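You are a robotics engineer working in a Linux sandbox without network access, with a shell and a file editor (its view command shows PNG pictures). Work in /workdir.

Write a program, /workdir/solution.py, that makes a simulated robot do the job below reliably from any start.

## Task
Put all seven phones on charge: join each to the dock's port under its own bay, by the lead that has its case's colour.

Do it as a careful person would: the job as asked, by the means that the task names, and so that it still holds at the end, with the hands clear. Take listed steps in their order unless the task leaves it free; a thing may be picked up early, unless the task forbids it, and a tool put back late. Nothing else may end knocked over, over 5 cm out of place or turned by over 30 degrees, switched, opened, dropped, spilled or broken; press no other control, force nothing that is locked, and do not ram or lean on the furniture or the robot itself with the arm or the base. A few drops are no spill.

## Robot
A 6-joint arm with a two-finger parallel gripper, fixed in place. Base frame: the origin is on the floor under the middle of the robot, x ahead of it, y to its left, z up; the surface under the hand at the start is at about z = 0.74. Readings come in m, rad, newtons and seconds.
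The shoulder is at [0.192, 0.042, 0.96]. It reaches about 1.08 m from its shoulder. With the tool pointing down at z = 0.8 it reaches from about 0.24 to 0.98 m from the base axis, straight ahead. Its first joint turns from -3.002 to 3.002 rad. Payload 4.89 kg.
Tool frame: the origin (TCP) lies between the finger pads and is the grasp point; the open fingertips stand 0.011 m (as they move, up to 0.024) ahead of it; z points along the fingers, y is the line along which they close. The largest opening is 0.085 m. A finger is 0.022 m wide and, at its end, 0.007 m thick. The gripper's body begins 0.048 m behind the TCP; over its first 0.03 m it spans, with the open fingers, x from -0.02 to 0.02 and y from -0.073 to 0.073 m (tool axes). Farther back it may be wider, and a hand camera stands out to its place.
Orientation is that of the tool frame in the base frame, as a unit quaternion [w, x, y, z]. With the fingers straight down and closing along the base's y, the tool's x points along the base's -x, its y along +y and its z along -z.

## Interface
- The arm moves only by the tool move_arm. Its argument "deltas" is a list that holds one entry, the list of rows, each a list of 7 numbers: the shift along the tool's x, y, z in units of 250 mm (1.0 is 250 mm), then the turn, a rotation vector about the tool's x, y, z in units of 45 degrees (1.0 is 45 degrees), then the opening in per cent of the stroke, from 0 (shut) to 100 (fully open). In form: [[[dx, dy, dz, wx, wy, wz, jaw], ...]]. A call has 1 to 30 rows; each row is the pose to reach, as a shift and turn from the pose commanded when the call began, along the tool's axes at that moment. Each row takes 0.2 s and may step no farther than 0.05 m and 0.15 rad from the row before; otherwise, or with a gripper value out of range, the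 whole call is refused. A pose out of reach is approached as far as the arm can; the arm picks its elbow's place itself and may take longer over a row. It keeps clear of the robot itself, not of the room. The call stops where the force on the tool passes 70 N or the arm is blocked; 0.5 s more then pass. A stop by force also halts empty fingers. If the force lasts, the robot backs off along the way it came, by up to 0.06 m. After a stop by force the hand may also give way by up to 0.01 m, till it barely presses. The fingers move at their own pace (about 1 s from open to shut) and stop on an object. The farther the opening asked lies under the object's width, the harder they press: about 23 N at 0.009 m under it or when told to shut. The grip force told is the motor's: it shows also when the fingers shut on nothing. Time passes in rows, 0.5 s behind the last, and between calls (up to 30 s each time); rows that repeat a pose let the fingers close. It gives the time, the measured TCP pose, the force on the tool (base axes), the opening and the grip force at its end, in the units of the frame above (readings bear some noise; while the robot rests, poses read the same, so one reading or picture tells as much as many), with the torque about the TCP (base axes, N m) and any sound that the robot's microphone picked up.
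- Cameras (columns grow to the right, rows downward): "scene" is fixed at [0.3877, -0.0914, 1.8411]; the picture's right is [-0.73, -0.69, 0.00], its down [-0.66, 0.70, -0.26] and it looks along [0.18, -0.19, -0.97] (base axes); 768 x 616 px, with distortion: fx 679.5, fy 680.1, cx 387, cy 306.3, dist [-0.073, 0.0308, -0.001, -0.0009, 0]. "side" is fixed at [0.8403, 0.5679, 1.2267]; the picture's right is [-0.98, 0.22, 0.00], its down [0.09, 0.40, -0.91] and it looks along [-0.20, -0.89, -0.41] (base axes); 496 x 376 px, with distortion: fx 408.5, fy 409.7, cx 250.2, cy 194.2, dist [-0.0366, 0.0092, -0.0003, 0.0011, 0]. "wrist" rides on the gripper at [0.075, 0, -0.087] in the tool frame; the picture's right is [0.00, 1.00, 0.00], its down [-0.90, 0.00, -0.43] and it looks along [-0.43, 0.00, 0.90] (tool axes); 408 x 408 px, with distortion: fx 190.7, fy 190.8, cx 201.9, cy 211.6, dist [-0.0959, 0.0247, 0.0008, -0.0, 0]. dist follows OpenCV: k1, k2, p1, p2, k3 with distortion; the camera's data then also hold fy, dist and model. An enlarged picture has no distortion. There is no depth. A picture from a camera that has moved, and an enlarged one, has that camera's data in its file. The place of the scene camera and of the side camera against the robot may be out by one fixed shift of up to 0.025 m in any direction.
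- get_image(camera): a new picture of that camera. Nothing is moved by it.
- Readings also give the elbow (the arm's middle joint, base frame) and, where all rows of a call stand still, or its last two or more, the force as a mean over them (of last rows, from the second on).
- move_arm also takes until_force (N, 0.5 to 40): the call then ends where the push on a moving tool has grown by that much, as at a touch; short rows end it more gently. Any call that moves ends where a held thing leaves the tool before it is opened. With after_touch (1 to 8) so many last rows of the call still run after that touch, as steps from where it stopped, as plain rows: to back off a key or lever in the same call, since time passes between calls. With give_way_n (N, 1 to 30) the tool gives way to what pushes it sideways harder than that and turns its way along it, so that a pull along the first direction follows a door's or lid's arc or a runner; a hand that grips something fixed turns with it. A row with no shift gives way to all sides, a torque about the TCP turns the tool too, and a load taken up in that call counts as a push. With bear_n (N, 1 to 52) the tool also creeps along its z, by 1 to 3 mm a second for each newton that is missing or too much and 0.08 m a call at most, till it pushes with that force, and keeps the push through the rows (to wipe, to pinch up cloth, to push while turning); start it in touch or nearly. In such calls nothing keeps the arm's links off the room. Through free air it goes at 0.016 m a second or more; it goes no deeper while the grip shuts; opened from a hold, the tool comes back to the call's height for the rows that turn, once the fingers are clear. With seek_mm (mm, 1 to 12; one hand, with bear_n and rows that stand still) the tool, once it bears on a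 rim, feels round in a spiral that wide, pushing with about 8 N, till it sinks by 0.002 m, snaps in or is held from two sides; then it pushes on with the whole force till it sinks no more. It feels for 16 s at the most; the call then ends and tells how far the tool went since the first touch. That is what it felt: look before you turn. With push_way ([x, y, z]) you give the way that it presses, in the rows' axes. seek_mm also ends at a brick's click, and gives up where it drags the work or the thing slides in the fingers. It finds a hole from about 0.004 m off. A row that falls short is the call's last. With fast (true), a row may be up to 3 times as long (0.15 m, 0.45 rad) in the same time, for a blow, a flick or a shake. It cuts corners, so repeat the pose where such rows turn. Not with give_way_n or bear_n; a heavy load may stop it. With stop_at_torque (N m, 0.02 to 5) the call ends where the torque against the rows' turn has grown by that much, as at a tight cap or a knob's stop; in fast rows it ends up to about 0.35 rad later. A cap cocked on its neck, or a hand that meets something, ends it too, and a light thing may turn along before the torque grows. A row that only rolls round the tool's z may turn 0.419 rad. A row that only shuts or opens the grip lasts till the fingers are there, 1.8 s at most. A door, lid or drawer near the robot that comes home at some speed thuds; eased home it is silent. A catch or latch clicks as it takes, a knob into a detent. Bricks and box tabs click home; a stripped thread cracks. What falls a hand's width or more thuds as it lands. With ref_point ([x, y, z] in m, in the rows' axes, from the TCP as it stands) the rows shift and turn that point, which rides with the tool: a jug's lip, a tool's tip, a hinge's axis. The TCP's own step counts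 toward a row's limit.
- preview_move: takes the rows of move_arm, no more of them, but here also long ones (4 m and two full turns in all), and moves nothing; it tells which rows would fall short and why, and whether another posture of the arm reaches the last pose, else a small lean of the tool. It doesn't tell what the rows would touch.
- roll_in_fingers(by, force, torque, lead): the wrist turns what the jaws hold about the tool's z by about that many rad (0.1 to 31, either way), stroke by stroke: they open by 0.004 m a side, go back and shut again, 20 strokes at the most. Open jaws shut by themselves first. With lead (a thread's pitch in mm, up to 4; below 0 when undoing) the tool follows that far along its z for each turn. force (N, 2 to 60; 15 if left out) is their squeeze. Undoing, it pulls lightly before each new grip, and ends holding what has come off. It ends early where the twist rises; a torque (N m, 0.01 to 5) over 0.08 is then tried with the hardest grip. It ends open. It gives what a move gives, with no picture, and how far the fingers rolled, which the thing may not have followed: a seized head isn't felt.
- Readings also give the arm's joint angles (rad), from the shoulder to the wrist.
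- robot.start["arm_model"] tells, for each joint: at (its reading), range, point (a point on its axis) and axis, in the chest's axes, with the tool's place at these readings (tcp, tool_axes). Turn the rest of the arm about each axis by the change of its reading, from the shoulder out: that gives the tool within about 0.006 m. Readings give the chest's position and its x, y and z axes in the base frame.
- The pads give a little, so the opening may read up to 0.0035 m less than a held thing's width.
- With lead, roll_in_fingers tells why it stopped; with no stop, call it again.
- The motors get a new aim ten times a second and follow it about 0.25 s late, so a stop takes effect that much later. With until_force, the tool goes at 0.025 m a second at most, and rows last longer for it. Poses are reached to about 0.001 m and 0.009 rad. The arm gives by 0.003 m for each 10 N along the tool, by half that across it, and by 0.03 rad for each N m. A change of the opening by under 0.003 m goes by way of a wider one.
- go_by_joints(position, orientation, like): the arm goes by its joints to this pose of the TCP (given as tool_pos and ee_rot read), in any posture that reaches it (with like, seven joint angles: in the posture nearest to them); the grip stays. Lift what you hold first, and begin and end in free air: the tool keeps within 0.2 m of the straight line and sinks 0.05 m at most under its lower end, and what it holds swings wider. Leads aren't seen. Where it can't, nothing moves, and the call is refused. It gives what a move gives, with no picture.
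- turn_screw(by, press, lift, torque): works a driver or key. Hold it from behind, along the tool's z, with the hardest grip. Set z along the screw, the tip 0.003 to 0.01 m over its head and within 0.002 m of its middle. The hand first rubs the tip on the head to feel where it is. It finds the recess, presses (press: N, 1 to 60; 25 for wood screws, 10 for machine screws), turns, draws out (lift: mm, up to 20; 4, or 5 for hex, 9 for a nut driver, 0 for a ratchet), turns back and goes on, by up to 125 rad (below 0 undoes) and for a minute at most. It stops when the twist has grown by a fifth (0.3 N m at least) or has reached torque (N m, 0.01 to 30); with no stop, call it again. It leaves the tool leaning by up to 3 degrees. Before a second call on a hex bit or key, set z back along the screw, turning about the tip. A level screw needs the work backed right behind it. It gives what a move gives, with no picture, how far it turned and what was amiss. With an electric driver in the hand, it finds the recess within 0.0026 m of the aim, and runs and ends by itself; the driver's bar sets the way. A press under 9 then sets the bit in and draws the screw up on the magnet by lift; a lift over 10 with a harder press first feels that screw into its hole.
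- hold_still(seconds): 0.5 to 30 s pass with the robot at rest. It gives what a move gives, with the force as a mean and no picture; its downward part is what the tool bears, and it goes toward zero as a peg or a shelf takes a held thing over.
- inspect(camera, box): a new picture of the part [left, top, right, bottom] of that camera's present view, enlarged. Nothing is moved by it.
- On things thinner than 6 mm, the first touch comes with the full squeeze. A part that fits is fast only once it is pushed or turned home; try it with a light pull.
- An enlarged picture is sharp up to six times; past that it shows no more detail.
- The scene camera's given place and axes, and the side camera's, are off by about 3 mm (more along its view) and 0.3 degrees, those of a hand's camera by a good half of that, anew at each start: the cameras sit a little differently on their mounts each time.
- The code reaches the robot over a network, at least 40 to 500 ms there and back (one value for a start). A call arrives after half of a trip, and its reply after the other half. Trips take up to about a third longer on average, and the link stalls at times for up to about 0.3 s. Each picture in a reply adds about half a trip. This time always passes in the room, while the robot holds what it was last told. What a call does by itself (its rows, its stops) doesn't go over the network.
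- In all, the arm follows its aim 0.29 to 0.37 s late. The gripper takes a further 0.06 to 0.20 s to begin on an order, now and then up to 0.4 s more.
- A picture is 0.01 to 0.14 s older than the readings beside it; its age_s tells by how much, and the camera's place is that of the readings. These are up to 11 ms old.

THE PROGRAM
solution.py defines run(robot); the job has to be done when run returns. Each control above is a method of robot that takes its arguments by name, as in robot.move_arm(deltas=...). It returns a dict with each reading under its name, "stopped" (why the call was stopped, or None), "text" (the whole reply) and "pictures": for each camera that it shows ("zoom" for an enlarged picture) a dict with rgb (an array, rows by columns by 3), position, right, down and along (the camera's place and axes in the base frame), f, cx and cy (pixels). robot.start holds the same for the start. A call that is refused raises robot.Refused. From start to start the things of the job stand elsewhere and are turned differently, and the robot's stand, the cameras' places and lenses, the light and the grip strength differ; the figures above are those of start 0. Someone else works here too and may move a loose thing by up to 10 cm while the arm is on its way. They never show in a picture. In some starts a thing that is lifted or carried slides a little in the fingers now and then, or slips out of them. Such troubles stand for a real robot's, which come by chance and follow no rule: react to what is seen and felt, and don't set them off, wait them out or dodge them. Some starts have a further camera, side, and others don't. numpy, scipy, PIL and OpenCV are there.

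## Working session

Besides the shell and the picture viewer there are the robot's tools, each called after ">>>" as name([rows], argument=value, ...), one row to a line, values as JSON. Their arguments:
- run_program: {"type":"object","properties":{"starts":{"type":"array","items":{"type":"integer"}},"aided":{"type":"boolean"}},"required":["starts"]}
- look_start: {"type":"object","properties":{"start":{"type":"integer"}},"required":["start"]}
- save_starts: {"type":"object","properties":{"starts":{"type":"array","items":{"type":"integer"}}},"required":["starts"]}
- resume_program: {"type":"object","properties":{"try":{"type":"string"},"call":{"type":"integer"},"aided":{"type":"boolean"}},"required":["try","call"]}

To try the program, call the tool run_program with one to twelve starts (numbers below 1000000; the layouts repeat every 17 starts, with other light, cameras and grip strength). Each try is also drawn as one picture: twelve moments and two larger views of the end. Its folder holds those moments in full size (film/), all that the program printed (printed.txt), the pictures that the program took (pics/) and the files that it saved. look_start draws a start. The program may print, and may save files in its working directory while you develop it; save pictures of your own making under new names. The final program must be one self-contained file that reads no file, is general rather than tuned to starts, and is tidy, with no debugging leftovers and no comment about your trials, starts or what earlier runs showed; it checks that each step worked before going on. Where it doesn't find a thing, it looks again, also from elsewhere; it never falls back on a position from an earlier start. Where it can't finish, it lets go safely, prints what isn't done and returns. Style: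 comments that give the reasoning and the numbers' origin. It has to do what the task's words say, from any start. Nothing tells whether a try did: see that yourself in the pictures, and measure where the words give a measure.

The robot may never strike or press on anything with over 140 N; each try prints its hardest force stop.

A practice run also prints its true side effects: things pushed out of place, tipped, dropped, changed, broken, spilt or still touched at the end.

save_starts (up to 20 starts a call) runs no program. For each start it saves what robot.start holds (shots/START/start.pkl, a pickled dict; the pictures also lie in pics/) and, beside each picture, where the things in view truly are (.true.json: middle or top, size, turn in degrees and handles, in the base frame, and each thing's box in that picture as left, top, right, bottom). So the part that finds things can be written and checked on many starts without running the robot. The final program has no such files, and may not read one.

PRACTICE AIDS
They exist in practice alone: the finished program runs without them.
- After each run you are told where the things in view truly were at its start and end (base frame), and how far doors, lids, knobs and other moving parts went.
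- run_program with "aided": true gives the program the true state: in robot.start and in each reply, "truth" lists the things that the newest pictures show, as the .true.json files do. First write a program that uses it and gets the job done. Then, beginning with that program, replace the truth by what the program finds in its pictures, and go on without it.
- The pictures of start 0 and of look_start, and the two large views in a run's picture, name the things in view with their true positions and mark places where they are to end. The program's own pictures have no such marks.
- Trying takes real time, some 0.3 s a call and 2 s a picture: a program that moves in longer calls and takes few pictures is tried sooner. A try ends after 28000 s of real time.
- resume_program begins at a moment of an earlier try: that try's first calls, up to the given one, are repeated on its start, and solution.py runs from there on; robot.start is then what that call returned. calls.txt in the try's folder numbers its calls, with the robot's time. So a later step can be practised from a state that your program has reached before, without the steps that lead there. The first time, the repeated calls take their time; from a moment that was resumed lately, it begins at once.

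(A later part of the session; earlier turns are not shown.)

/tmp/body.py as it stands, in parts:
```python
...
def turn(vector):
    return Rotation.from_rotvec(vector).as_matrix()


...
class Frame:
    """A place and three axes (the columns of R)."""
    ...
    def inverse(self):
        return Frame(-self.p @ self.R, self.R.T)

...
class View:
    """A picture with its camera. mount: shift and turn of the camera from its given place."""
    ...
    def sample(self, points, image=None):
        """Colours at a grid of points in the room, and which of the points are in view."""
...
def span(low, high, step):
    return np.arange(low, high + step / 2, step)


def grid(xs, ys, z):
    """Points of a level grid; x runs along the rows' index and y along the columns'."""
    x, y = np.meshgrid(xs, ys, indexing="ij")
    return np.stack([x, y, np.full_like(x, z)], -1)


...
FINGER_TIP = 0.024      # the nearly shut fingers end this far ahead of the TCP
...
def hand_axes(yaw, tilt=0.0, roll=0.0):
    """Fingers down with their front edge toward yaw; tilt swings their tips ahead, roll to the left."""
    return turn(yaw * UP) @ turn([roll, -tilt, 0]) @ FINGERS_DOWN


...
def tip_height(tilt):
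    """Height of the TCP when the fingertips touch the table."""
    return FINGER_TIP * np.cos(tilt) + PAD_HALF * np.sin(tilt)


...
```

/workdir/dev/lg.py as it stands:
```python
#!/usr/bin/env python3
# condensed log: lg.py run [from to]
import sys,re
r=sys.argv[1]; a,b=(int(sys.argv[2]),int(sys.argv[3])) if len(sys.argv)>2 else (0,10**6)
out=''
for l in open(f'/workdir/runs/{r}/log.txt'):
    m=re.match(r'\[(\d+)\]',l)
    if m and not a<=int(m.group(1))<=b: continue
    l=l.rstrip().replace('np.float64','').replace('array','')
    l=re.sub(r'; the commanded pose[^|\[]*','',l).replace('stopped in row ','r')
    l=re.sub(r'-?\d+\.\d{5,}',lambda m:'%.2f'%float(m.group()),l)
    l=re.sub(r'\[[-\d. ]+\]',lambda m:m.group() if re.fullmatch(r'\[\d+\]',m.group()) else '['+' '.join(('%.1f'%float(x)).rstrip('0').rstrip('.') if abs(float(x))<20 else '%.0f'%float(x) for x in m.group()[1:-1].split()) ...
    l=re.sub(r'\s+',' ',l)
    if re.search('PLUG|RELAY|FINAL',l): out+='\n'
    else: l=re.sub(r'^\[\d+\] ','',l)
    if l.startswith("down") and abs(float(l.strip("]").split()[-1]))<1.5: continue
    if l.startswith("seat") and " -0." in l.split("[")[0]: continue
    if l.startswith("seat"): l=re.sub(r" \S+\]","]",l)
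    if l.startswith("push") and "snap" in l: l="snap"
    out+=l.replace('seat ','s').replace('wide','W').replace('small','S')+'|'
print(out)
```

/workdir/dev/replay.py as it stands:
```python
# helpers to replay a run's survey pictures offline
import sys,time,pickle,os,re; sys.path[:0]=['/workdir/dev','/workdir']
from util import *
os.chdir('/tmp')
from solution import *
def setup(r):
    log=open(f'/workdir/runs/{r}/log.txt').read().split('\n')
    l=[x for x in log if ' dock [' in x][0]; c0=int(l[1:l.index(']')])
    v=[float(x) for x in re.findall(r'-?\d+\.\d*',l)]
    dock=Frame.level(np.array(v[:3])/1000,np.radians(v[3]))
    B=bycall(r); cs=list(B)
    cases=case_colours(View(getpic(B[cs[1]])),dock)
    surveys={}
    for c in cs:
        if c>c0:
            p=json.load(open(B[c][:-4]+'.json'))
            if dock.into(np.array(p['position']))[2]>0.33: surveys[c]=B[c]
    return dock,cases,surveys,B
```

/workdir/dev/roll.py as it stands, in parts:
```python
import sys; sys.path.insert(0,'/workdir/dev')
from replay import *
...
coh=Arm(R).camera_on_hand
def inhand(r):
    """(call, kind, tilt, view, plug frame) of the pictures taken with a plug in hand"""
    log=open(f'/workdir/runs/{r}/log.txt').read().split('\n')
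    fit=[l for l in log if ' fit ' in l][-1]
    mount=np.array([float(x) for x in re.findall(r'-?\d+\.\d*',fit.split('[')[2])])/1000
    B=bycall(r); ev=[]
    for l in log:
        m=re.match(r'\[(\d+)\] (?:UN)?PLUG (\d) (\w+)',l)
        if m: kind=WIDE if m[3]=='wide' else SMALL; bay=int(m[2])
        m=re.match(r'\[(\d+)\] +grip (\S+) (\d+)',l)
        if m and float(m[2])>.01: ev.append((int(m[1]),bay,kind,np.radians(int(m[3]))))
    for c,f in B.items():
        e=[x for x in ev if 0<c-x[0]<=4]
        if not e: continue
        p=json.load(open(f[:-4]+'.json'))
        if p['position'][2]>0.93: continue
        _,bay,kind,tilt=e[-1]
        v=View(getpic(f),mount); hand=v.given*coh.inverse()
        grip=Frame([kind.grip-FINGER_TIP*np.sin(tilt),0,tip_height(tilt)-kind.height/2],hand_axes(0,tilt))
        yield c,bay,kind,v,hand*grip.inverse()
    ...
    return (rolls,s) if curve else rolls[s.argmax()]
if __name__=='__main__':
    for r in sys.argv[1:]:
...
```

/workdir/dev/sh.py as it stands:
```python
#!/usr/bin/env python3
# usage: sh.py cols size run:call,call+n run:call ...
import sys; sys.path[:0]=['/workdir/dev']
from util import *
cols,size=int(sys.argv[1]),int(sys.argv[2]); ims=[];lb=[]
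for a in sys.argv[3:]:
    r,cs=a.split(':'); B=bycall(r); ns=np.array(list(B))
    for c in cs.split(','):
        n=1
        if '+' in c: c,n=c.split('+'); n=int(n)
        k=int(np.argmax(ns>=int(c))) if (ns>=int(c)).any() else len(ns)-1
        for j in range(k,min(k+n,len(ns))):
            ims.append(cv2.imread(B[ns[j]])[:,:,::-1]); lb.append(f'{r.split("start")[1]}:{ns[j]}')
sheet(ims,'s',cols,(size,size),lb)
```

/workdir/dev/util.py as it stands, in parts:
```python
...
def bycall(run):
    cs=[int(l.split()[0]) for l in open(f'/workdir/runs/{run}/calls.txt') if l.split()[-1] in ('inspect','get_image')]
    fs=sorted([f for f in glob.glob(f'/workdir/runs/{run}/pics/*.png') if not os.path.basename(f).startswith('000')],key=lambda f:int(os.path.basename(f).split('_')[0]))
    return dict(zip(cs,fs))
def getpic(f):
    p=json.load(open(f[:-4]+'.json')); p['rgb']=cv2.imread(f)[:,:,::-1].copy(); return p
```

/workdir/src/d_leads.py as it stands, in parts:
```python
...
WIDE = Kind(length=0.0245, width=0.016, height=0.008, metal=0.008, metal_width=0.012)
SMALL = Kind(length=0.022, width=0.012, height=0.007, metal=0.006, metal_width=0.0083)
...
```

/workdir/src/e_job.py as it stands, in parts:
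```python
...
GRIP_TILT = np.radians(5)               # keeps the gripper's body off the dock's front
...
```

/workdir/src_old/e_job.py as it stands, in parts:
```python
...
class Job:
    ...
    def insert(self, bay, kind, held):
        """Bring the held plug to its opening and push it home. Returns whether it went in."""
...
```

```bash
cd /workdir; for s in 262 259 260; do echo "=== $s"; python3 dev/lg.py 032_start$s | grep -n "SLIP\|ROLLED\|UNPLUG\|PRESS\|FINAL\|roll\|fetch" | cut -c1-330 | head -40; done
```

```text
=== 262
5:[68] PLUG 0 W [-90 196]|plug 0.92 [(0.73)] [-92 194] 4|room -4 0.0|grip 0.0161 5|> SLIP -0.1|s0 W 0.61 [-1.6]|
6:[82] UNPLUG 0 W|down [0.2 -1.1 2.2]|grip 0.0 5|s0 W 0.59 [-1.4]|
7:[89] PLUG 0 W [-40 233]|plug 0.92 [(0.72)] [-22 231] 9|room 0 0.0|room -11 0.0|fetch 0.016|plug 0.92 [(0.73)] [-70 233] 3|room -4 0.0|grip 0.0162 5|snap|s0 W 0.92 [1]|
10:[135] PLUG 1 W [-85 111]|plug 0.92 [(0.73)] [-86 114] 8|room -4 0.0|grip 0.0159 5|snap|s1 W 0.92 [1.4]|> r9: the held thing left the tool| pop | [-0.2 0.4 -0.3] []|> ROLLED W -21 0.0003|push [13.2 0.6 0.7] [-1.1 -0.3 0.8] 0.0003|s1 W 0.46 [-11]|
12:[167] PLUG 1 S [-57 192]|plug 0.91 [(0.72)] [-47 200] 5|room -6 0.0|grip 0.0123 5|> SLIP -2.9|s1 W 0.92 [1.4]|s1 S 0.61 [-0.6]|
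13:[181] UNPLUG 1 S|grip 0.0 5|s1 W 0.92 [1.2]|s1 S 0.61 [-1]|
14:[188] PLUG 1 S [-40 178]|plug 0.89 [(0.71)] [-17.5 178] -8|room 0 0.0|room -11 0.0|room 5 0.0|room -16 0.0|fetch 0.0124|plug 0.91 [(0.72)] [-39 190] -1|room -6 0.0|grip 0.0123 5|snap|s1 W 0.92 [1.2]|s1 S 0.92 [1.6]|
17:[238] PLUG 2 W [-88 26]|plug 0.92 [(0.73)] [-90 28] 1|room -4 0.0|grip 0.016 5|> SLIP -2.6|s2 W 0.55 [-8.6]|
18:[252] UNPLUG 2 W|down [0.3 -0.5 2.3]|grip 0.0 5|s2 W 0.55 [-8.6]|
19:[259] PLUG 2 W [-40 58]|plug 0.92 [(0.72)] [-30 58] 14|room -4 0.0|grip 0.0158 5|snap|s2 W 0.92 [1]|> None | pop | [-0.4 -1 -0.1] []|> ROLLED W 22 0.0168|push [-0.1 0.1 -1.1] [-1 1 -2.1] 0.0168|roll 0|seek [0.8 1.3 -3.5] [-7.8 -0.1 -0.9] 0.0163|
20:[284] PLUG 2 W [-81 57]|plug 0.92 [(0.73)] [-69 57] 1|room -4 0.0|grip 0.0159 5|> SLIP -2.4|s2 W 0.63 [-11]|
21:[298] UNPLUG 2 W|grip 0.0 5|s2 W 0.64 [-8.8]|
27:[364] PLUG 3 S [-59 14.5]|plug 0.89 [(0.67)] [-54 24] 9|room -6 0.0|grip 0.0123 5|snap|s3 W 0.91 [1.2]|s3 S 0.9 [1.6]|> ROLLED S -23 0.0126|push [5.2 0.4 2.1] [-1.1 -0.6 1.9] 0.0126|roll -22|s3 W 0.45 [-10]|s3 S 0.72 [-11]|
28:[390] UNPLUG 3 S|down [-2.2 -0.4 -16.9]|s3 W 0.45 [-9.6]|s3 S 0.72 [-11]|
30:[396] UNPLUG 3 S|down [-1.4 1.3 -16.8]|s3 W 0.44 [-10.4]|s3 S 0.72 [-11]|
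31:[402] UNPLUG 3 S|down [-1.8 0.3 -16.8]|s3 W 0.45 [-10]|s3 S 0.71 [-11]|
32:[408] UNPLUG 3 S|down [-1.5 -0 -16.9]|s3 W 0.45 [-10.4]|s3 S 0.72 [-11]|
33:[414] UNPLUG 3 S|down [-1.8 1.8 -16.8]|s3 W 0.44 [-10.4]|s3 S 0.71 [-11]|
41:[502] PLUG 6 W [-92 -334]|plug 0.92 [(0.73)] [-92 -336] 3|room -4 0.0|grip 0.0158 5|snap|s6 W 0.91 [1.2]|> r10: the held thing left the tool| pop | [0.1 -1 -0.7] []|> ROLLED W -19 0.0002|push [12.8 -1.6 -0.2] [-0.1 0.8 0] 0.0002|s6 W 0.06 [4]|
44:[545] FINAL|s6 W 0.92 [1]|s6 S 0.91 [1.6]|s5 W 0.91 [1.2]|s5 S 0.91 [1.6]|s4 W 0.91 [1.2]|s4 S 0.91 [1.6]|s3 W 0.45 [-9.6]|s3 S 0.73 [-11]|s2 W 0.92 [1]|s2 S 0.91 [1.4]|s1 W 0.92 [1.2]|s1 S 0.91 [1.6]|s0 W 0.92 [0.8]|s0 S 0.91 [1.2]|
45:[567] UNPLUG 3 S|down [-0.8 0.5 -16.8]|s3 W 0.45 [-10]|s3 S 0.72 [-11]|
46:[573] UNPLUG 3 S|down [-1.6 -1.1 -16.9]|s3 W 0.44 [-10.6]|s3 S 0.71 [-11]|
47:[579] UNPLUG 3 S|down [-1.7 0.6 -16.8]|s3 W 0.43 [-11]|s3 S 0.72 [-11]|
48:[585] UNPLUG 3 S|down [-1.4 -0.1 -17.1]|s3 W 0.45 [-10]|s3 S 0.71 [-11]|
49:[591] UNPLUG 3 S|down [-0.5 -0 -16.6]|s3 W 0.45 [-10]|s3 S 0.71 [-11]|
50:[597] FINAL|s6 W 0.91 [1.2]|s6 S 0.91 [1.8]|s5 W 0.91 [1.4]|s5 S 0.91 [1.6]|s4 W 0.91 [1.4]|s4 S 0.91 [1.6]|s3 W 0.44 [-10.6]|s3 S 0.72 [-11]|s2 W 0.92 [1.4]|s2 S 0.91 [1.6]|s1 W 0.92 [1]|s1 S 0.91 [1.4]|s0 W 0.92 [0.6]|s0 S 0.92 [1]|
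51:[619] UNPLUG 3 S|down [-1.6 0.4 -16.9]|s3 W 0.45 [-9.4]|s3 S 0.72 [-11]|
52:[625] UNPLUG 3 S|down [-1.1 -0.5 -16.9]|s3 W 0.45 [-10.2]|s3 S 0.72 [-11]|
53:[631] UNPLUG 3 S|down [-1.5 -0.9 -16.9]|s3 W 0.44 [-10.2]|s3 S 0.71 [-11]|
54:[637] UNPLUG 3 S|down [-1.3 -0.3 -16.8]|s3 W 0.44 [-9.8]|s3 S 0.72 [-11]|
55:[643] UNPLUG 3 S|down [-0.5 0.3 -17.1]|s3 W 0.45 [-9.4]|s3 S 0.73 [-11]|
56:[649] FINAL|s6 W 0.92 [1.2]|s6 S 0.91 [1.8]|s5 W 0.91 [1.4]|s5 S 0.9 [1.6]|s4 W 0.91 [1]|s4 S 0.91 [1.4]|s3 W 0.44 [-10.6]|s3 S 0.71 [-11]|s2 W 0.92 [1]|s2 S 0.92 [1.4]|s1 W 0.92 [1.2]|s1 S 0.91 [1.8]|s0 W 0.92 [0.4]|s0 S 0.91 [1]|
=== 259
5:[67] PLUG 0 W [-95 192]|plug 0.92 [(0.73)] [-95 194] 5|room -4 0.0|grip 0.0161 5|snap|s0 W 0.92 [1]|> None | pop | [-0.6 0.2 0] []|> ROLLED W 27 0.0163|push [-0.3 -0.1 -1.6] [-1.7 0.3 -4.2] 0.0163|roll 30|snap|s0 W 0.92 [0.8]|
6:[92] PLUG 0 S [-63 277]|plug 0.92 [(0.73)] [-50 289] 5|room -6 0.0|grip 0.0122 5|snap|s0 W 0.92 [0.8]|s0 S 0.92 [1.4]|> ROLLED S 32 0.0126|push [6.3 -0.1 0.8] [-1.6 0.5 0.1] 0.0126|roll 18|s0 W 0.48 [-10.4]|s0 S 0.62 [-11]|
7:[118] UNPLUG 0 S|down [-2.1 1 -23]|s0 W 0.48 [-10.2]|s0 S 0.62 [-11]|
9:[124] UNPLUG 0 S|down [-2.8 0.5 -23]|s0 W 0.48 [-10.4]|s0 S 0.63 [-11]|
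10:[130] UNPLUG 0 S|down [-1.2 -0 -23]|s0 W 0.48 [-10.4]|s0 S 0.63 [-11]|
11:[136] UNPLUG 0 S|down [-2.1 0.4 -23]|s0 W 0.48 [-10]|s0 S 0.64 [-11]|
12:[142] UNPLUG 0 S|down [-2.1 0.6 -23]|s0 W 0.48 [-10.4]|s0 S 0.62 [-11]|
14:[162] PLUG 1 W [-87 109]|plug 0.92 [(0.73)] [-89 111] 5|room -4 0.0|grip 0.016 5|snap|s1 W 0.92 [1]|> None | pop | [-0.6 0.6 -0.4] []|> ROLLED W 23 0.0167|push [0.5 0.1 -0.4] [-3 0.4 -0.6] 0.0167|roll 0|> r3: it sank and bears again, or is held from two sides| | [-5.6 5.9 -1.2] []|seek [2 -0.5 0.6] [-8.1 0.2 -1.2] 0.0167|
16:[198] PLUG 1 S [-65 191]|plug 0.91 [(0.73)] [-47 203] -1|room -6 0.0|grip 0.0123 5|> SLIP -1.1|s1 W 0.92 [1]|s1 S 0.59 [-2.8]|
17:[212] UNPLUG 1 S|down [-0.3 0.2 1.7]|grip 0.0 5|s1 W 0.92 [1]|s1 S 0.59 [-2.6]|
19:[233] UNPLUG 1 W|down [0.7 -0.4 1.9]|grip 0.0157 5|> None | pop | [0.2 0.4 0.2] []|s1 S 0.55 [-9.4]|
25:[313] PLUG 2 W [-89 15]|plug 0.92 [(0.72)] [-89 15.6] 1|room -4 0.0|grip 0.016 5|> SLIP -2.6|s2 W 0.27 [-11]|
26:[327] PLUG 2 W [-40 58]|plug 0.93 [(0.71)] [-28 65] 14|room -4 0.0|grip 0.0159 5|snap|s2 W 0.92 [1]|> None | pop | [0.3 -0.3 1] []|> ROLLED W -18 0.0169|push [-0.1 0.4 -0.7] [-2.8 0.4 -0.3] 0.0169|roll 0|> r3: the held thing left the tool| | [-5.5 5.6 0.2] []|seek [1.4 4.5 -3.6] [-7.9 0 0.2] 0.0002|s2 W 0.35 [-2.6]|
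31:[392] PLUG 3 W [-93 -74]|plug 0.89 [(0.75)] [-94 -74] 1|room -4 0.0|grip 0.0158 5|> SLIP 3.4|s3 W 0.86 [-6]|
32:[406] UNPLUG 3 W|down [0.1 -0.1 2.3]|grip 0.0161 5|
34:[426] PLUG 3 S [-62 15]|plug 0.9 [(0.69)] [-48 28] 4|room -6 0.0|grip 0.0125 5|> SLIP -3.4|s3 W 0.89 [1]|s3 S 0.57 [-1.4]|
35:[440] UNPLUG 3 S|down [0.6 -0.1 2]|grip 0.0 5|s3 W 0.9 [1]|s3 S 0.57 [-1.4]|
36:[447] PLUG 3 S [-40 0.9]|plug 0.87 [(0.66)] [-17.3 4.1] -8|room 0 0.0|room -11 0.0|fetch 0.0125|plug 0.89 [(0.68)] [-40 14.5] 0|room -6 0.0|grip 0.0124 5|snap|s3 W 0.89 [1]|s3 S 0.89 [1.6]|> r5: the held thing left the tool| | [-1.7 0.7 1.2] []|> ROLLED S -37 0.0|push [-10.3 -1.7 -3.2] [-2.7 -0.8 1] 0.0|s3 W 0.9 [1.2]|s3 S 0.
37:[477] PLUG 3 S [-40 -0.7]|plug 0.66 [(0.69)] [-15.1 9.5] -24|room 0 0.072|room -11 0.035|room 5 0.072|room -16 0.01|room 10 0.057|room 15 0.03|room -24 0.017|fetch 0.0|plug 0.67 [(0.71)] [-15.5 3.7] -23|
38:[488] UNPLUG 3 W|down [-0.6 0.1 -6.2]|s3 W 0.89 [1.2]|s3 S 0.07 [4]|
39:[494] UNPLUG 3 W|down [-0.4 -0.3 -5.3]|s3 W 0.9 [1.2]|s3 S 0.02 [4]|
40:[500] UNPLUG 3 W|down [0.1 -0.3 -4.2]|s3 W 0.9 [1.2]|s3 S 0.01 [4]|
41:[506] UNPLUG 3 W|down [0.9 0.2 1.7]|grip 0.016 5|> None | pop | [0.2 0.2 -1.4] []|s3 S 0.24 [4]|
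44:[546] PLUG 3 S [-59 -17.2]|plug 0.9 [(0.69)] [-37 -12.4] -19|room 0 0.07|room -11 0.005|room 5 0.117|room -16 0.0|fetch 0.0123|plug 0.9 [(0.68)] [-36 14.2] 0|room -6 0.0|grip 0.0126 5|snap|s3 W 0.87 [1]|s3 S 0.9 [1.6]|
47:[595] PLUG 4 W [-93 -162]|plug 0.91 [(0.73)] [-93 -160] 4|room -4 0.0|grip 0.0159 5|snap|s4 W 0.91 [0.8]|> None | pop | [-0.2 -0.7 0.4] []|> ROLLED W 19 0.0166|push [0.4 0.1 -1] [-1.9 -0.5 -2.4] 0.0166|roll 0|seek [1.6 0.1 -4.9] [-8 -0.2 -0.7] 0.0166|
49:[631] PLUG 4 S [-61 -75]|plug 0.91 [(0.72)] [-47 -61] -2|room 0 0.0|room -11 0.0|fetch 0.0124|plug 0.91 [(0.72)] [-39 -73] -1|room -6 0.0|grip 0.0123 5|snap|s4 W 0.91 [1]|s4 S 0.91 [1.4]|
54:[701] PLUG 6 W [-89 -332]|plug 0.91 [(0.73)] [-90 -334] 4|room -4 0.0|grip 0.0159 5|snap|s6 W 0.91 [1.2]|> None | pop | [0.2 -0.8 0.2] []|> ROLLED W -24 0.0086|push [-0.6 0.1 -0.9] [-2.3 -0.1 0.2] 0.0086|
57:[746] FINAL|s6 W 0.91 [0.8]|s6 S 0.91 [1]|s5 W 0.91 [0.6]|s5 S 0.91 [1.4]|s4 W 0.91 [1]|s4 S 0.91 [1.4]|s3 W 0.89 [0.6]|s3 S 0.9 [1.2]|s2 W 0.91 [0.4]|s2 S 0.91 [1.6]|s1 W 0.92 [1]|s1 S 0.92 [1.4]|s0 W 0.48 [-10.6]|s0 S 0.63 [-11]|
58:[768] FINAL|s6 W 0.91 [1]|s6 S 0.91 [1.2]|s5 W 0.91 [1]|s5 S 0.91 [1.6]|s4 W 0.9 [1]|s4 S 0.91 [1.2]|s3 W 0.88 [1]|s3 S 0.9 [1.6]|s2 W 0.91 [0.6]|s2 S 0.92 [1.6]|s1 W 0.92 [1]|s1 S 0.92 [1.4]|s0 W 0.48 [-10.2]|s0 S 0.64 [-11]|
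=== 260
4:[56] PLUG 0 W [-95 196]|plug 0.92 [(0.73)] [-95 199] 4|room -4 0.0|grip 0.0159 5|snap|s0 W 0.92 [0.8]|> None | pop | [-0.2 0.1 -0.1] []|> ROLLED W 23 0.0165|push [-0.9 0.8 -0.3] [-1.8 0.3 0] 0.0168|roll 0|seek [1.3 -0.1 0.8] [-8.1 0.8 -0.4] 0.0168|
6:[92] PLUG 0 S [-61 276]|plug 0.92 [(0.75)] [-40 288] 1|room -6 0.0|grip 0.0124 5|snap|s0 W 0.92 [0.8]|s0 S 0.92 [0.8]|> ROLLED S -22 0.0127|push [6.2 -0.2 3.6] [-1.3 -0.2 4.4] 0.0127|roll -24|s0 W 0.45 [-11]|s0 S 0.68 [-11]|
7:[118] UNPLUG 0 S|down [-2.9 -0.9 -24]|s0 W 0.44 [-11]|s0 S 0.69 [-11]|
9:[124] UNPLUG 0 S|down [-2.2 1 -24]|s0 W 0.44 [-11]|s0 S 0.68 [-11]|
10:[130] UNPLUG 0 S|down [-1.1 -1.5 -24]|s0 W 0.43 [-11]|s0 S 0.69 [-11]|
11:[136] UNPLUG 0 S|down [-2.8 1 -23]|s0 W 0.44 [-11]|s0 S 0.69 [-11]|
12:[142] UNPLUG 0 S|down [-2.3 0 -24]|s0 W 0.44 [-11]|s0 S 0.68 [-11]|EXAMINE 2 -0.03 161 190|EXAMINE 2 -0.3 385 192|EXAMINE 2 -0.14 385 192|
16:[193] PLUG 1 W [-88 106]|plug 0.91 [(0.73)] [-89 105] 2|room -4 0.0|grip 0.0158 5|snap|s1 W 0.92 [1]|> ROLLED W 29 0.0|push [-10.1 1.2 -0.6] [-4 -0.8 1] 0.0|s1 W 0.91 [0.4]|
17:[214] UNPLUG 1 W|down [0.8 0.2 2.8]|grip 0.0159 5|> None | pop | [-0.2 0.6 -0.8] []|
18:[223] PLUG 1 W [-81 146]|plug 0.92 [(0.73)] [-68 145] 4|room -4 0.0|grip 0.016 5|> SLIP 2.9|s1 W 0.87 [-6.2]|
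19:[237] UNPLUG 1 W|down [0.4 0 2.2]|grip 0.016 5|
27:[332] PLUG 3 W [-93 -76]|plug 0.81 [(0.75)] [-95 -75] 2|room -4 0.0|grip 0.016 5|snap|s3 W 0.88 [1.4]|> None | pop | [-0.7 -0.2 -0.3] []|> ROLLED W -17 0.0002|> r1: the held thing left the tool| | [0.3 0.5 0.1] []|push [-9.1 0.1 -0.7] [-0.1 0.6 0.1] 0.0002|s3 W 0.46 [-11]|
29:[364] PLUG 3 S [-62 12]|plug 0.88 [(0.67)] [-47 26] 4|room 0 0.0|room -11 0.0|fetch 0.0123|plug 0.88 [(0.66)] [-41 14.6] 0|room -6 0.0|grip 0.0126 5|> SLIP -1.7|s3 W 0.88 [1.4]|s3 S 0.5 [-0.8]|
30:[387] PLUG 3 S [-40 0.6]|plug 0.87 [(0.65)] [-17.8 3.3] -11|room 0 0.0|room -11 0.0|fetch 0.0124|plug 0.87 [(0.65)] [-39 14.3] -1|room -6 0.0|grip 0.0121 5|> SLIP 2.7|s3 W 0.87 [1.2]|s3 S 0.76 [-1.4]|
31:[410] UNPLUG 3 S|down [-0.1 0.5 1.7]|grip 0.0122 5|s3 W 0.88 [1.2]|
32:[419] PLUG 3 S [-51 13.6]|plug 0.88 [(0.67)] [-37 15.1] 3|room -6 0.0|grip 0.0125 5|> SLIP 3.2|s3 W 0.86 [1.4]|s3 S 0.37 [-0.6]|
33:[433] UNPLUG 3 W|grip 0.0163 5|> None | pop | [0.2 0 -0.6] []|s3 S 0.45 [-7.8]|
36:[473] PLUG 3 S [-61 16]|plug 0.88 [(0.67)] [-58 28] 15|room -6 0.0|grip 0.0123 5|snap|s3 W 0.88 [1]|s3 S 0.89 [1.6]|> ROLLED S 42 0.0127|push [6.1 0.3 0.3] [-1.3 0.8 0.3] 0.0127|roll 18|push [5.2 0.6 0.6] [-1.6 -0.8 2.1] 0.0127|seek [5.6 6.7 -0.7] [-8 1 0.8] 0.0127|s3 W 0.47 [-3.4]|s3 S 0.63 [-11]|
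37:[501] UNPLUG 3 S|down [-2.5 0.2 -23]|s3 W 0.46 [-5]|s3 S 0.64 [-11]|
39:[507] UNPLUG 3 S|down [-1.6 0.4 -23]|s3 W 0.46 [-4.2]|s3 S 0.63 [-11]|
40:[513] UNPLUG 3 S|down [-1.7 -0.8 -23]|s3 W 0.44 [-4.6]|s3 S 0.64 [-11]|
41:[519] UNPLUG 3 S|down [-1.7 0.8 -23]|s3 W 0.46 [-1.6]|s3 S 0.66 [-11]|
45:[553] UNPLUG 4 W|down [-0.3 0.2 1.9]|grip 0.0157 5|> None | pop | [-0.5 -0.1 0.3] []|
47:[582] PLUG 4 W [-96 -169]|plug 0.91 [(0.73)] [-98 -166] -17|room -4 0.0|grip 0.016 5|snap|s4 W 0.91 [1]|> None | pop | [-0.8 0.4 -0.1] []|> ROLLED W 24 0.0168|push [-0.6 0.1 -1.3] [-0.2 -0.8 -3.7] 0.0168|roll 24|snap|s4 W 0.91 [1.2]|
56:[703] PLUG 6 S [-61 -265]|plug 0.91 [(0.74)] [-31 -265] -4|room 0 0.0|room -11 0.0|room 5 0.0|room -16 0.0|room 10 0.0|room 15 0.0|room -24 0.0|fetch 0.0025|plug 0.91 [(0.7)] [-36 -249] 3|room -6 0.0|grip 0.0124 5|snap|s6 W 0.9 [1.4]|s6 S 0.9 [1.6]|
57:[723] FINAL|s6 W 0.89 [1.4]|s6 S 0.9 [1.8]|s5 W 0.91 [1.6]|s5 S 0.91 [1.8]|s4 W 0.9 [1]|s4 S 0.9 [1]|s3 W 0.46 [-4.2]|s3 S 0.68 [-11]|s2 W 0.91 [1]|s2 S 0.92 [1.2]|s1 W 0.91 [1]|s1 S 0.92 [1.4]|s0 W 0.45 [-11]|s0 S 0.71 [-11]|
58:[745] UNPLUG 0 S|down [-1.1 -0.7 -23]|s0 W 0.45 [-11]|s0 S 0.71 [-11]|
59:[751] UNPLUG 0 S|down [-1.8 -0.1 -24]|s0 W 0.46 [-11]|s0 S 0.7 [-11]|
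60:[757] UNPLUG 0 S|down [-2.6 -0.3 -23]|s0 W 0.45 [-11]|s0 S 0.71 [-11]|
61:[763] FINAL|s6 W 0.9 [1.6]|s6 S 0.9 [2]|s5 W 0.9 [1.4]|s5 S 0.91 [1.6]|s4 W 0.91 [1.2]|s4 S 0.9 [1.4]|s3 W 0.42 [-6.2]|s3 S 0.69 [-11]|s2 W 0.91 [0.8]|s2 S 0.92 [1]|s1 W 0.92 [0.8]|s1 S 0.92 [1.2]|s0 W 0.46 [-11]|s0 S 0.7 [-11]|
```

```bash
cd /workdir && grep -h -B3 "  roll " runs/032_*/log.txt | grep "ROLLED\|roll" | paste - - | head -30; grep -H "  roll " runs/032_*/log.txt | sed 's/runs.//; s/.log.txt//' | tr '\n' ';'; python3 - <<'EOF'
import re,glob,numpy as np
sc=[]
for f in glob.glob('/workdir/runs/02[23]_*/log.txt')+glob.glob('/workdir/runs/01[678]_*/log.txt'):
    t=open(f).read()
    if 'FINAL' not in t: continue
    for m in re.finditer(r'seat (\d) (\w+) (\S+) \[ *(\S+)',t[t.index('FINAL'):]):
        sc.append((float(m[3]),float(m[4]),f.split('/')[3],m[1],m[2]))
s=np.array([x[0] for x in sc]); print(len(s),np.percentile(s,[1,2,5,50]))
print(sorted(set(x for x in sc if 0.5<x[0]<0.85)))
EOF
```

```text
[199]   roll 0	[306]   roll 0
[541]     > ROLLED small 34 0.0127	[543]   roll 20
[134]   roll 0	[296]     > ROLLED wide 28 0.0162
[298]   roll 0	[379]     > ROLLED wide 27 0.0163
[381]   roll 0	[430]   roll 0
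[513]   roll 0	[592]   roll 0
[126]     > ROLLED wide 26 0.0162	[128]   roll 28
[221]   roll 0	[386]     > ROLLED small -18 0.0129
[388]   roll -12	[83]     > ROLLED wide 27 0.0163
[85]   roll 30	[108]     > ROLLED small 32 0.0126
[110]   roll 18	[178]     > ROLLED wide 23 0.0167
[180]   roll 0	[343]     > ROLLED wide -18 0.0169
[345]   roll 0	[611]     > ROLLED wide 19 0.0166
[613]   roll 0	[72]     > ROLLED wide 23 0.0165
[74]   roll 0	[108]     > ROLLED small -22 0.0127
[110]   roll -24	[489]     > ROLLED small 42 0.0127
[491]   roll 18	[598]     > ROLLED wide 24 0.0168
[600]   roll 24	[275]     > ROLLED wide 22 0.0168
[277]   roll 0	[380]     > ROLLED small -23 0.0126
[382]   roll -22	[242]   roll 0
[310]   roll -58	[328]   roll 0
[430]     > ROLLED wide 23 0.0166	[432]   roll 22
[456]     > ROLLED small -28 0.0126	[458]   roll -24
[520]   roll 0	[85]     > ROLLED wide 26 0.0165
[87]   roll 26	[175]   roll 0
[780]   roll -32	[801]     > ROLLED small 32 0.0128
[803]   roll 18	
032_start256:[199]   roll 0;032_start256:[306]   roll 0;032_start256:[543]   roll 20;032_start257:[134]   roll 0;032_start257:[298]   roll 0;032_start257:[381]   roll 0;032_start257:[430]   roll 0;032_start257:[513]   roll 0;032_start257:[592]   roll 0;032_start258:[128]   roll 28;032_start258:[221]   roll 0;032_start258:[388]   roll -12;032_start259:[85]   roll 30;032_start259:[110]   roll 18;032_start259:[180]   roll 0;032_start259:[345]   roll 0;032_start259:[613]   roll 0;032_start260:[74]   roll 0;032_start260:[110]   roll -24;032_start260:[491]   roll 18;032_start260:[600]   roll 24;032_start262:[277]   roll 0;032_start262:[382]   roll -22;032_start264:[242]   roll 0;032_start264:[310]   roll -58;032_start264:[328]   roll 0;032_start264:[432]   roll 22;032_start264:[458]   roll -24;032_start264:[520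]   roll 0;032_start267:[87]   roll 26;032_start267:[175]   roll 0;032_start267:[780]   roll -32;032_start267:[803]   roll 18;978 [-0.42 -0.39  0.58  0.91]
[(0.57, -3.4, '023_start264', '0', 'wide'), (0.57, -3.2, '023_start264', '0', 'wide'), (0.58, -3.8, '023_start264', '0', 'wide'), (0.58, -3.6, '023_start264', '0', 'wide'), (0.58, -3.4, '023_start264', '0', 'wide'), (0.59, -4.0, '023_start264', '0', 'wide'), (0.59, -3.6, '023_start264', '0', 'wide'), (0.8, 2.4, '023_start271', '3', 'small'), (0.83, -0.4, '023_start258', '3', 'small'), (0.84, 1.4, '018_start52', '3', 'wide')]
```

```bash
cd /workdir && python3 dev/sh.py 4 300 032_start257:298,381 032_start259:180,345,613,85 032_start260:74,600 032_start262:277 032_start264:310,242 032_start256:199
```

```text
(no output)
```

View /workdir/v/s.png

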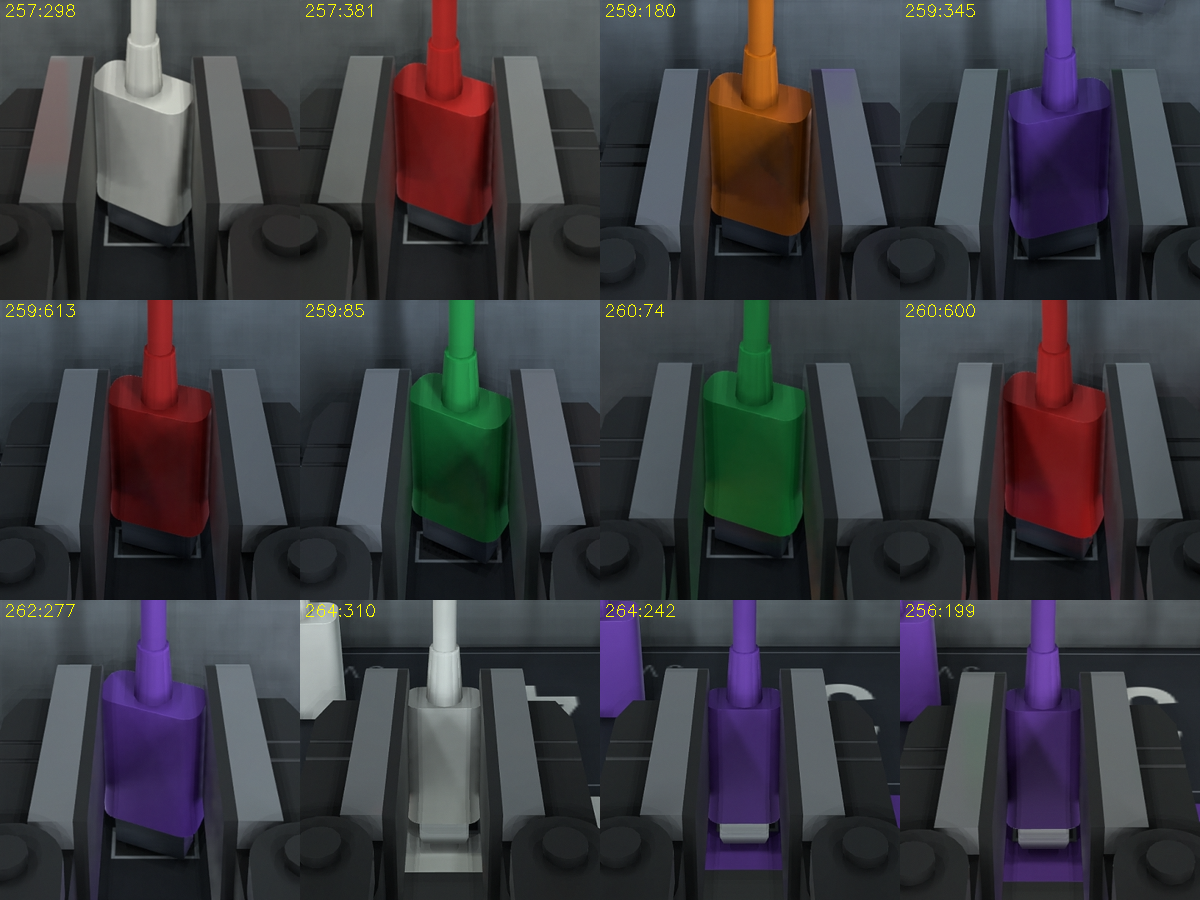

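```bash
cd /workdir && cat > dev/roll2.py <<'EOF'
import sys,glob; sys.path.insert(0,'/workdir/dev')
from roll import *
def data():
    out=[]
    for d in sorted(glob.glob('/workdir/runs/032_*')):
        r=d.split('/')[-1]; log=open(d+'/log.txt').read().split('\n'); B=bycall(r)
        fit=[l for l in log if ' fit ' in l][-1]
        mount=np.array([float(x) for x in re.findall(r'-?\d+\.\d*',fit.split('[')[2])])/1000
        true=0
        for l in log:
            m=re.match(r'\[(\d+)\] (?:UN)?PLUG (\d) (\w+)',l)
            if m: kind=WIDE if m[3]=='wide' else SMALL; true=0
            m=re.match(r'\[(\d+)\] +grip (\S+) (\d+)',l)
            if m: tilt=np.radians(int(m[3]))
            m=re.match(r'\[(\d+)\] +> ROLLED (\w+) (\S+)',l)
            if m: true=int(m[3]); tilt=GRIP_TILT; kind=WIDE if m[2]=='wide' else SMALL
            m=re.match(r'\[(\d+)\] +roll (\S+)',l)
            if m:
                v=View(getpic(B[int(m[1])]),mount); hand=v.given*coh.inverse()
                grip=Frame([kind.grip-FINGER_TIP*np.sin(tilt),0,tip_height(tilt)-kind.height/2],hand_axes(0,tilt))
                out.append((r[4:].replace('start','')+':'+m[1],kind,true,v,hand*grip.inverse()))
    for d in sorted(glob.glob('/workdir/runs/0[12][0-9]_*')):
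        r=d.split('/')[-1]
        try:
            for c,b,k,v,p in inhand(r): out.append((r.replace('_start','_')+':%d'%c,k,None,v,p))
        except Exception as e: pass
    return out
def est2(view,plug,kind,lo,hi,pw=2):
    half=kind.width/2-0.0025
    face=grid(span(-kind.length/2-lo,kind.length/2+hi,0.0002),span(-half,half,0.0002),kind.height/2)
    shade=np.log(view.rgb+10); rolls=np.radians(span(-50,50,2))
    s=np.array([(abs(np.diff(view.sample(plug.out(face@turn([a,0,0]).T),shade)[0].mean(1),axis=0))**pw).sum() for a in rolls])
    return round(np.degrees(rolls[s.argmax()]))
if __name__=='__main__':
    D=data(); print(len(D))
    for n,k,t,v,p in D:
        e=[est2(v,p,k,.004,k.metal+.002),est2(v,p,k,.004,.004),est2(v,p,k,.004,.003),est2(v,p,k,-.008,.004),est2(v,p,k,.006,-.01)]
        if t or any(abs(x)>6 for x in e): print(n,k.name[0],t,e)
EOF
python3 dev/roll2.py
```

```text
204
256:543 s 34 [20, 22, 22, 44, 22]
257:298 w 28 [0, 30, 30, 30, 30]
257:381 w 27 [0, 26, 26, 26, 28]
258:128 w 26 [0, 28, 28, 28, 28]
258:388 s -18 [-12, -14, -14, -12, -14]
259:85 w 27 [30, 30, 30, 30, 30]
259:110 s 32 [18, 20, 20, 20, 20]
259:180 w 23 [0, 22, 22, 22, 22]
259:345 w -18 [0, -18, -18, -18, -20]
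259:613 w 19 [0, 18, 18, 18, 20]
260:74 w 23 [0, 24, 24, 22, 24]
260:110 s -22 [-24, -24, -24, -24, 44]
260:491 s 42 [20, 20, 20, 44, 20]
260:600 w 24 [24, 24, 24, 24, 26]
262:277 w 22 [0, 22, 22, 22, 22]
262:382 s -23 [-22, -22, -22, -22, -22]
264:310 s 0 [0, 0, 0, -16, 0]
264:328 s 0 [0, 0, 0, -16, 0]
264:432 w 23 [22, 24, 24, 22, 24]
264:458 s -28 [-24, -24, -24, -24, -26]
267:87 w 26 [26, 26, 26, 26, 26]
267:780 s 0 [-34, -34, -36, -34, 50]
267:803 s 32 [18, 18, 18, 18, -50]
010_0:34 w None [0, 0, 0, -32, 0]
010_0:36 w None [0, 0, 0, 34, 0]
010_0:72 w None [0, 0, 0, 50, 0]
010_0:90 s None [0, 0, 0, 26, 0]
010_0:108 w None [0, 0, 0, 22, 0]
010_0:126 s None [0, 0, 0, 40, 0]
010_0:144 w None [0, 0, 0, 50, 0]
010_0:160 s None [50, 50, 50, -2, 50]
010_0:162 s None [0, 0, 0, 22, 0]
010_0:206 s None [0, 0, 0, 22, 0]
010_0:222 w None [0, 0, 0, -16, 0]
010_0:240 s None [16, 16, 16, 24, 16]
010_0:242 s None [16, 16, 16, 40, 16]
010_1:34 w None [0, 0, 0, -48, 0]
010_1:36 w None [0, 0, 0, 50, 0]
010_1:52 s None [0, 0, 0, 50, 0]
010_1:67 s None [0, 0, 0, -50, 0]
010_1:69 s None [0, 0, 0, 48, 0]
010_1:85 w None [-2, -2, -2, -30, -2]
010_1:88 w None [0, 0, 0, 50, 0]
010_1:104 s None [-2, -2, -2, 22, -2]
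010_1:106 s None [0, 0, 0, 24, 0]
010_1:135 w None [0, 0, 0, 48, 0]
010_1:137 w None [0, 0, 0, 48, 0]
010_1:153 s None [0, 0, 0, -50, 0]
010_1:155 s None [0, 0, 0, 50, 0]
010_1:171 w None [0, 0, 0, 50, 0]
010_1:173 w None [0, 0, 0, 50, 0]
010_1:207 w None [0, 0, 0, 50, 0]
010_1:209 w None [0, 0, 0, 50, 0]
010_1:225 s None [0, 0, 0, 36, 0]
010_1:227 s None [0, 0, 0, 50, 0]
010_1:243 w None [-50, -50, -50, -50, 0]
010_1:260 w None [0, 0, 0, -50, 0]
010_1:262 w None [0, 0, 0, 40, 0]
010_1:278 s None [0, 0, 0, 44, 0]
010_1:296 w None [0, 0, 0, 50, 0]
010_1:327 s None [0, 0, 0, -50, 0]
010_1:329 s None [0, 0, 0, 50, 0]
010_2:34 w None [0, 0, 0, -48, 0]
010_2:36 w None [0, 0, 0, -50, 0]
010_2:52 s None [0, 0, 0, 50, 0]
010_2:54 s None [0, 0, 0, 50, 0]
010_2:70 w None [0, 0, 0, -18, 0]
010_2:73 w None [0, 0, 0, -50, 0]
010_2:89 s None [0, 0, 0, 22, 0]
010_2:91 s None [0, 0, 0, -14, 0]
010_2:109 w None [0, 0, 0, -50, 0]
010_2:111 w None [0, 0, 0, -46, 0]
010_2:153 w None [0, 0, 0, 34, 0]
010_2:155 w None [0, 0, 0, 42, 0]
010_2:171 s None [0, 0, 0, -34, 0]
010_2:173 s None [0, 0, 0, 48, 0]
010_2:199 w None [0, 0, 0, 48, 0]
010_2:215 s None [0, 0, 0, -34, 0]
010_2:217 s None [0, 0, 0, 22, 0]
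010_2:246 s None [0, 0, 0, -40, -46]
010_2:248 s None [50, 50, 50, 50, 50]
010_2:280 s None [30, 40, 30, 40, 4]
010_2:298 s None [0, 0, 0, 36, 0]
010_2:300 s None [0, 0, 0, 50, 0]
010_4:34 w None [0, 0, 0, 28, 0]
010_4:36 w None [0, 0, 0, 26, 0]
010_4:52 s None [0, 0, 0, -32, 0]
010_4:54 s None [0, 0, 0, 22, 0]
010_4:70 w None [0, 0, 0, 34, 0]
010_4:73 w None [0, 0, 0, 36, 0]
010_4:115 w None [0, 0, 0, -28, 0]
010_4:117 w None [0, 0, 0, -44, 0]
010_4:133 s None [32, 32, 32, 32, -50]
010_4:135 s None [32, 32, 32, 32, 46]
010_4:174 w None [-36, -32, -32, -50, -28]
010_4:176 w None [-38, -38, -36, -50, -30]
010_4:218 w None [0, 0, 0, 22, 0]
010_4:220 w None [0, 0, 0, -36, 0]
010_4:236 s None [2, 2, 2, 18, 2]
010_4:238 s None [50, 50, 50, -16, 50]
017_8:313 s None [0, 0, 0, 0, 36]
020_19:204 s None [18, 18, 18, 18, 18]
020_19:219 s None [16, 16, 16, 16, 16]
021_0:357 s None [32, 32, 32, 32, 32]
021_0:372 s None [24, 24, 24, 24, 24]
021_0:387 s None [20, 20, 20, 10, 20]
021_0:495 s None [26, 26, 26, 26, -34]
021_11:668 s None [48, 48, 48, 48, 48]
021_11:683 s None [38, 38, 38, 50, 38]
021_11:698 s None [32, 30, 30, 30, 30]
021_11:777 s None [30, 28, 28, 28, 28]
021_11:792 s None [26, 26, 26, 24, 26]
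021_11:807 s None [28, 26, 26, 26, 26]
021_12:174 s None [26, 28, 28, 28, 28]
021_12:189 s None [32, 32, 32, 32, 32]
021_12:204 s None [32, 32, 32, 32, 32]
021_12:289 s None [26, 26, 26, 48, 26]
021_12:304 s None [30, 30, 30, 30, 30]
021_12:319 s None [30, 30, 30, 30, 30]
021_12:441 s None [4, 20, 20, 18, 20]
021_15:128 w None [-10, -10, -10, -10, -10]
021_4:518 w None [-50, -50, -50, 44, -50]
021_4:533 w None [-50, -50, -50, -50, -50]
021_4:589 w None [-50, -50, -50, 42, -50]
021_4:604 w None [-50, -50, -50, 44, -50]
021_4:619 w None [-50, -50, -50, 44, -50]
021_4:733 w None [-50, -50, -50, 44, -50]
021_4:748 w None [-50, -50, -50, 44, -50]
021_4:763 w None [-50, -50, -50, 44, -50]
023_267:272 s None [-32, -32, 46, -32, 46]
023_267:287 s None [-32, -32, -32, -38, 48]
023_267:302 s None [-34, -32, -32, -32, 50]
023_267:369 s None [-30, -30, 44, -30, 44]
023_267:384 s None [-30, -30, -30, -30, 46]
023_267:399 s None [-26, -28, -28, -36, -28]
023_267:454 s None [-32, -30, 44, -30, 44]
023_267:469 s None [-30, -32, -30, -32, 48]
023_267:484 s None [-28, -30, -30, -30, 50]
023_267:551 s None [-30, -26, -26, -26, -28]
023_267:566 s None [-28, -28, -28, -26, -28]
023_267:588 s None [-4, -16, -16, -16, -18]
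023_267:754 s None [-26, -26, -26, -26, 46]
023_267:769 s None [-24, -24, -24, -44, 48]
023_267:784 s None [-26, -26, -26, -24, -26]
```

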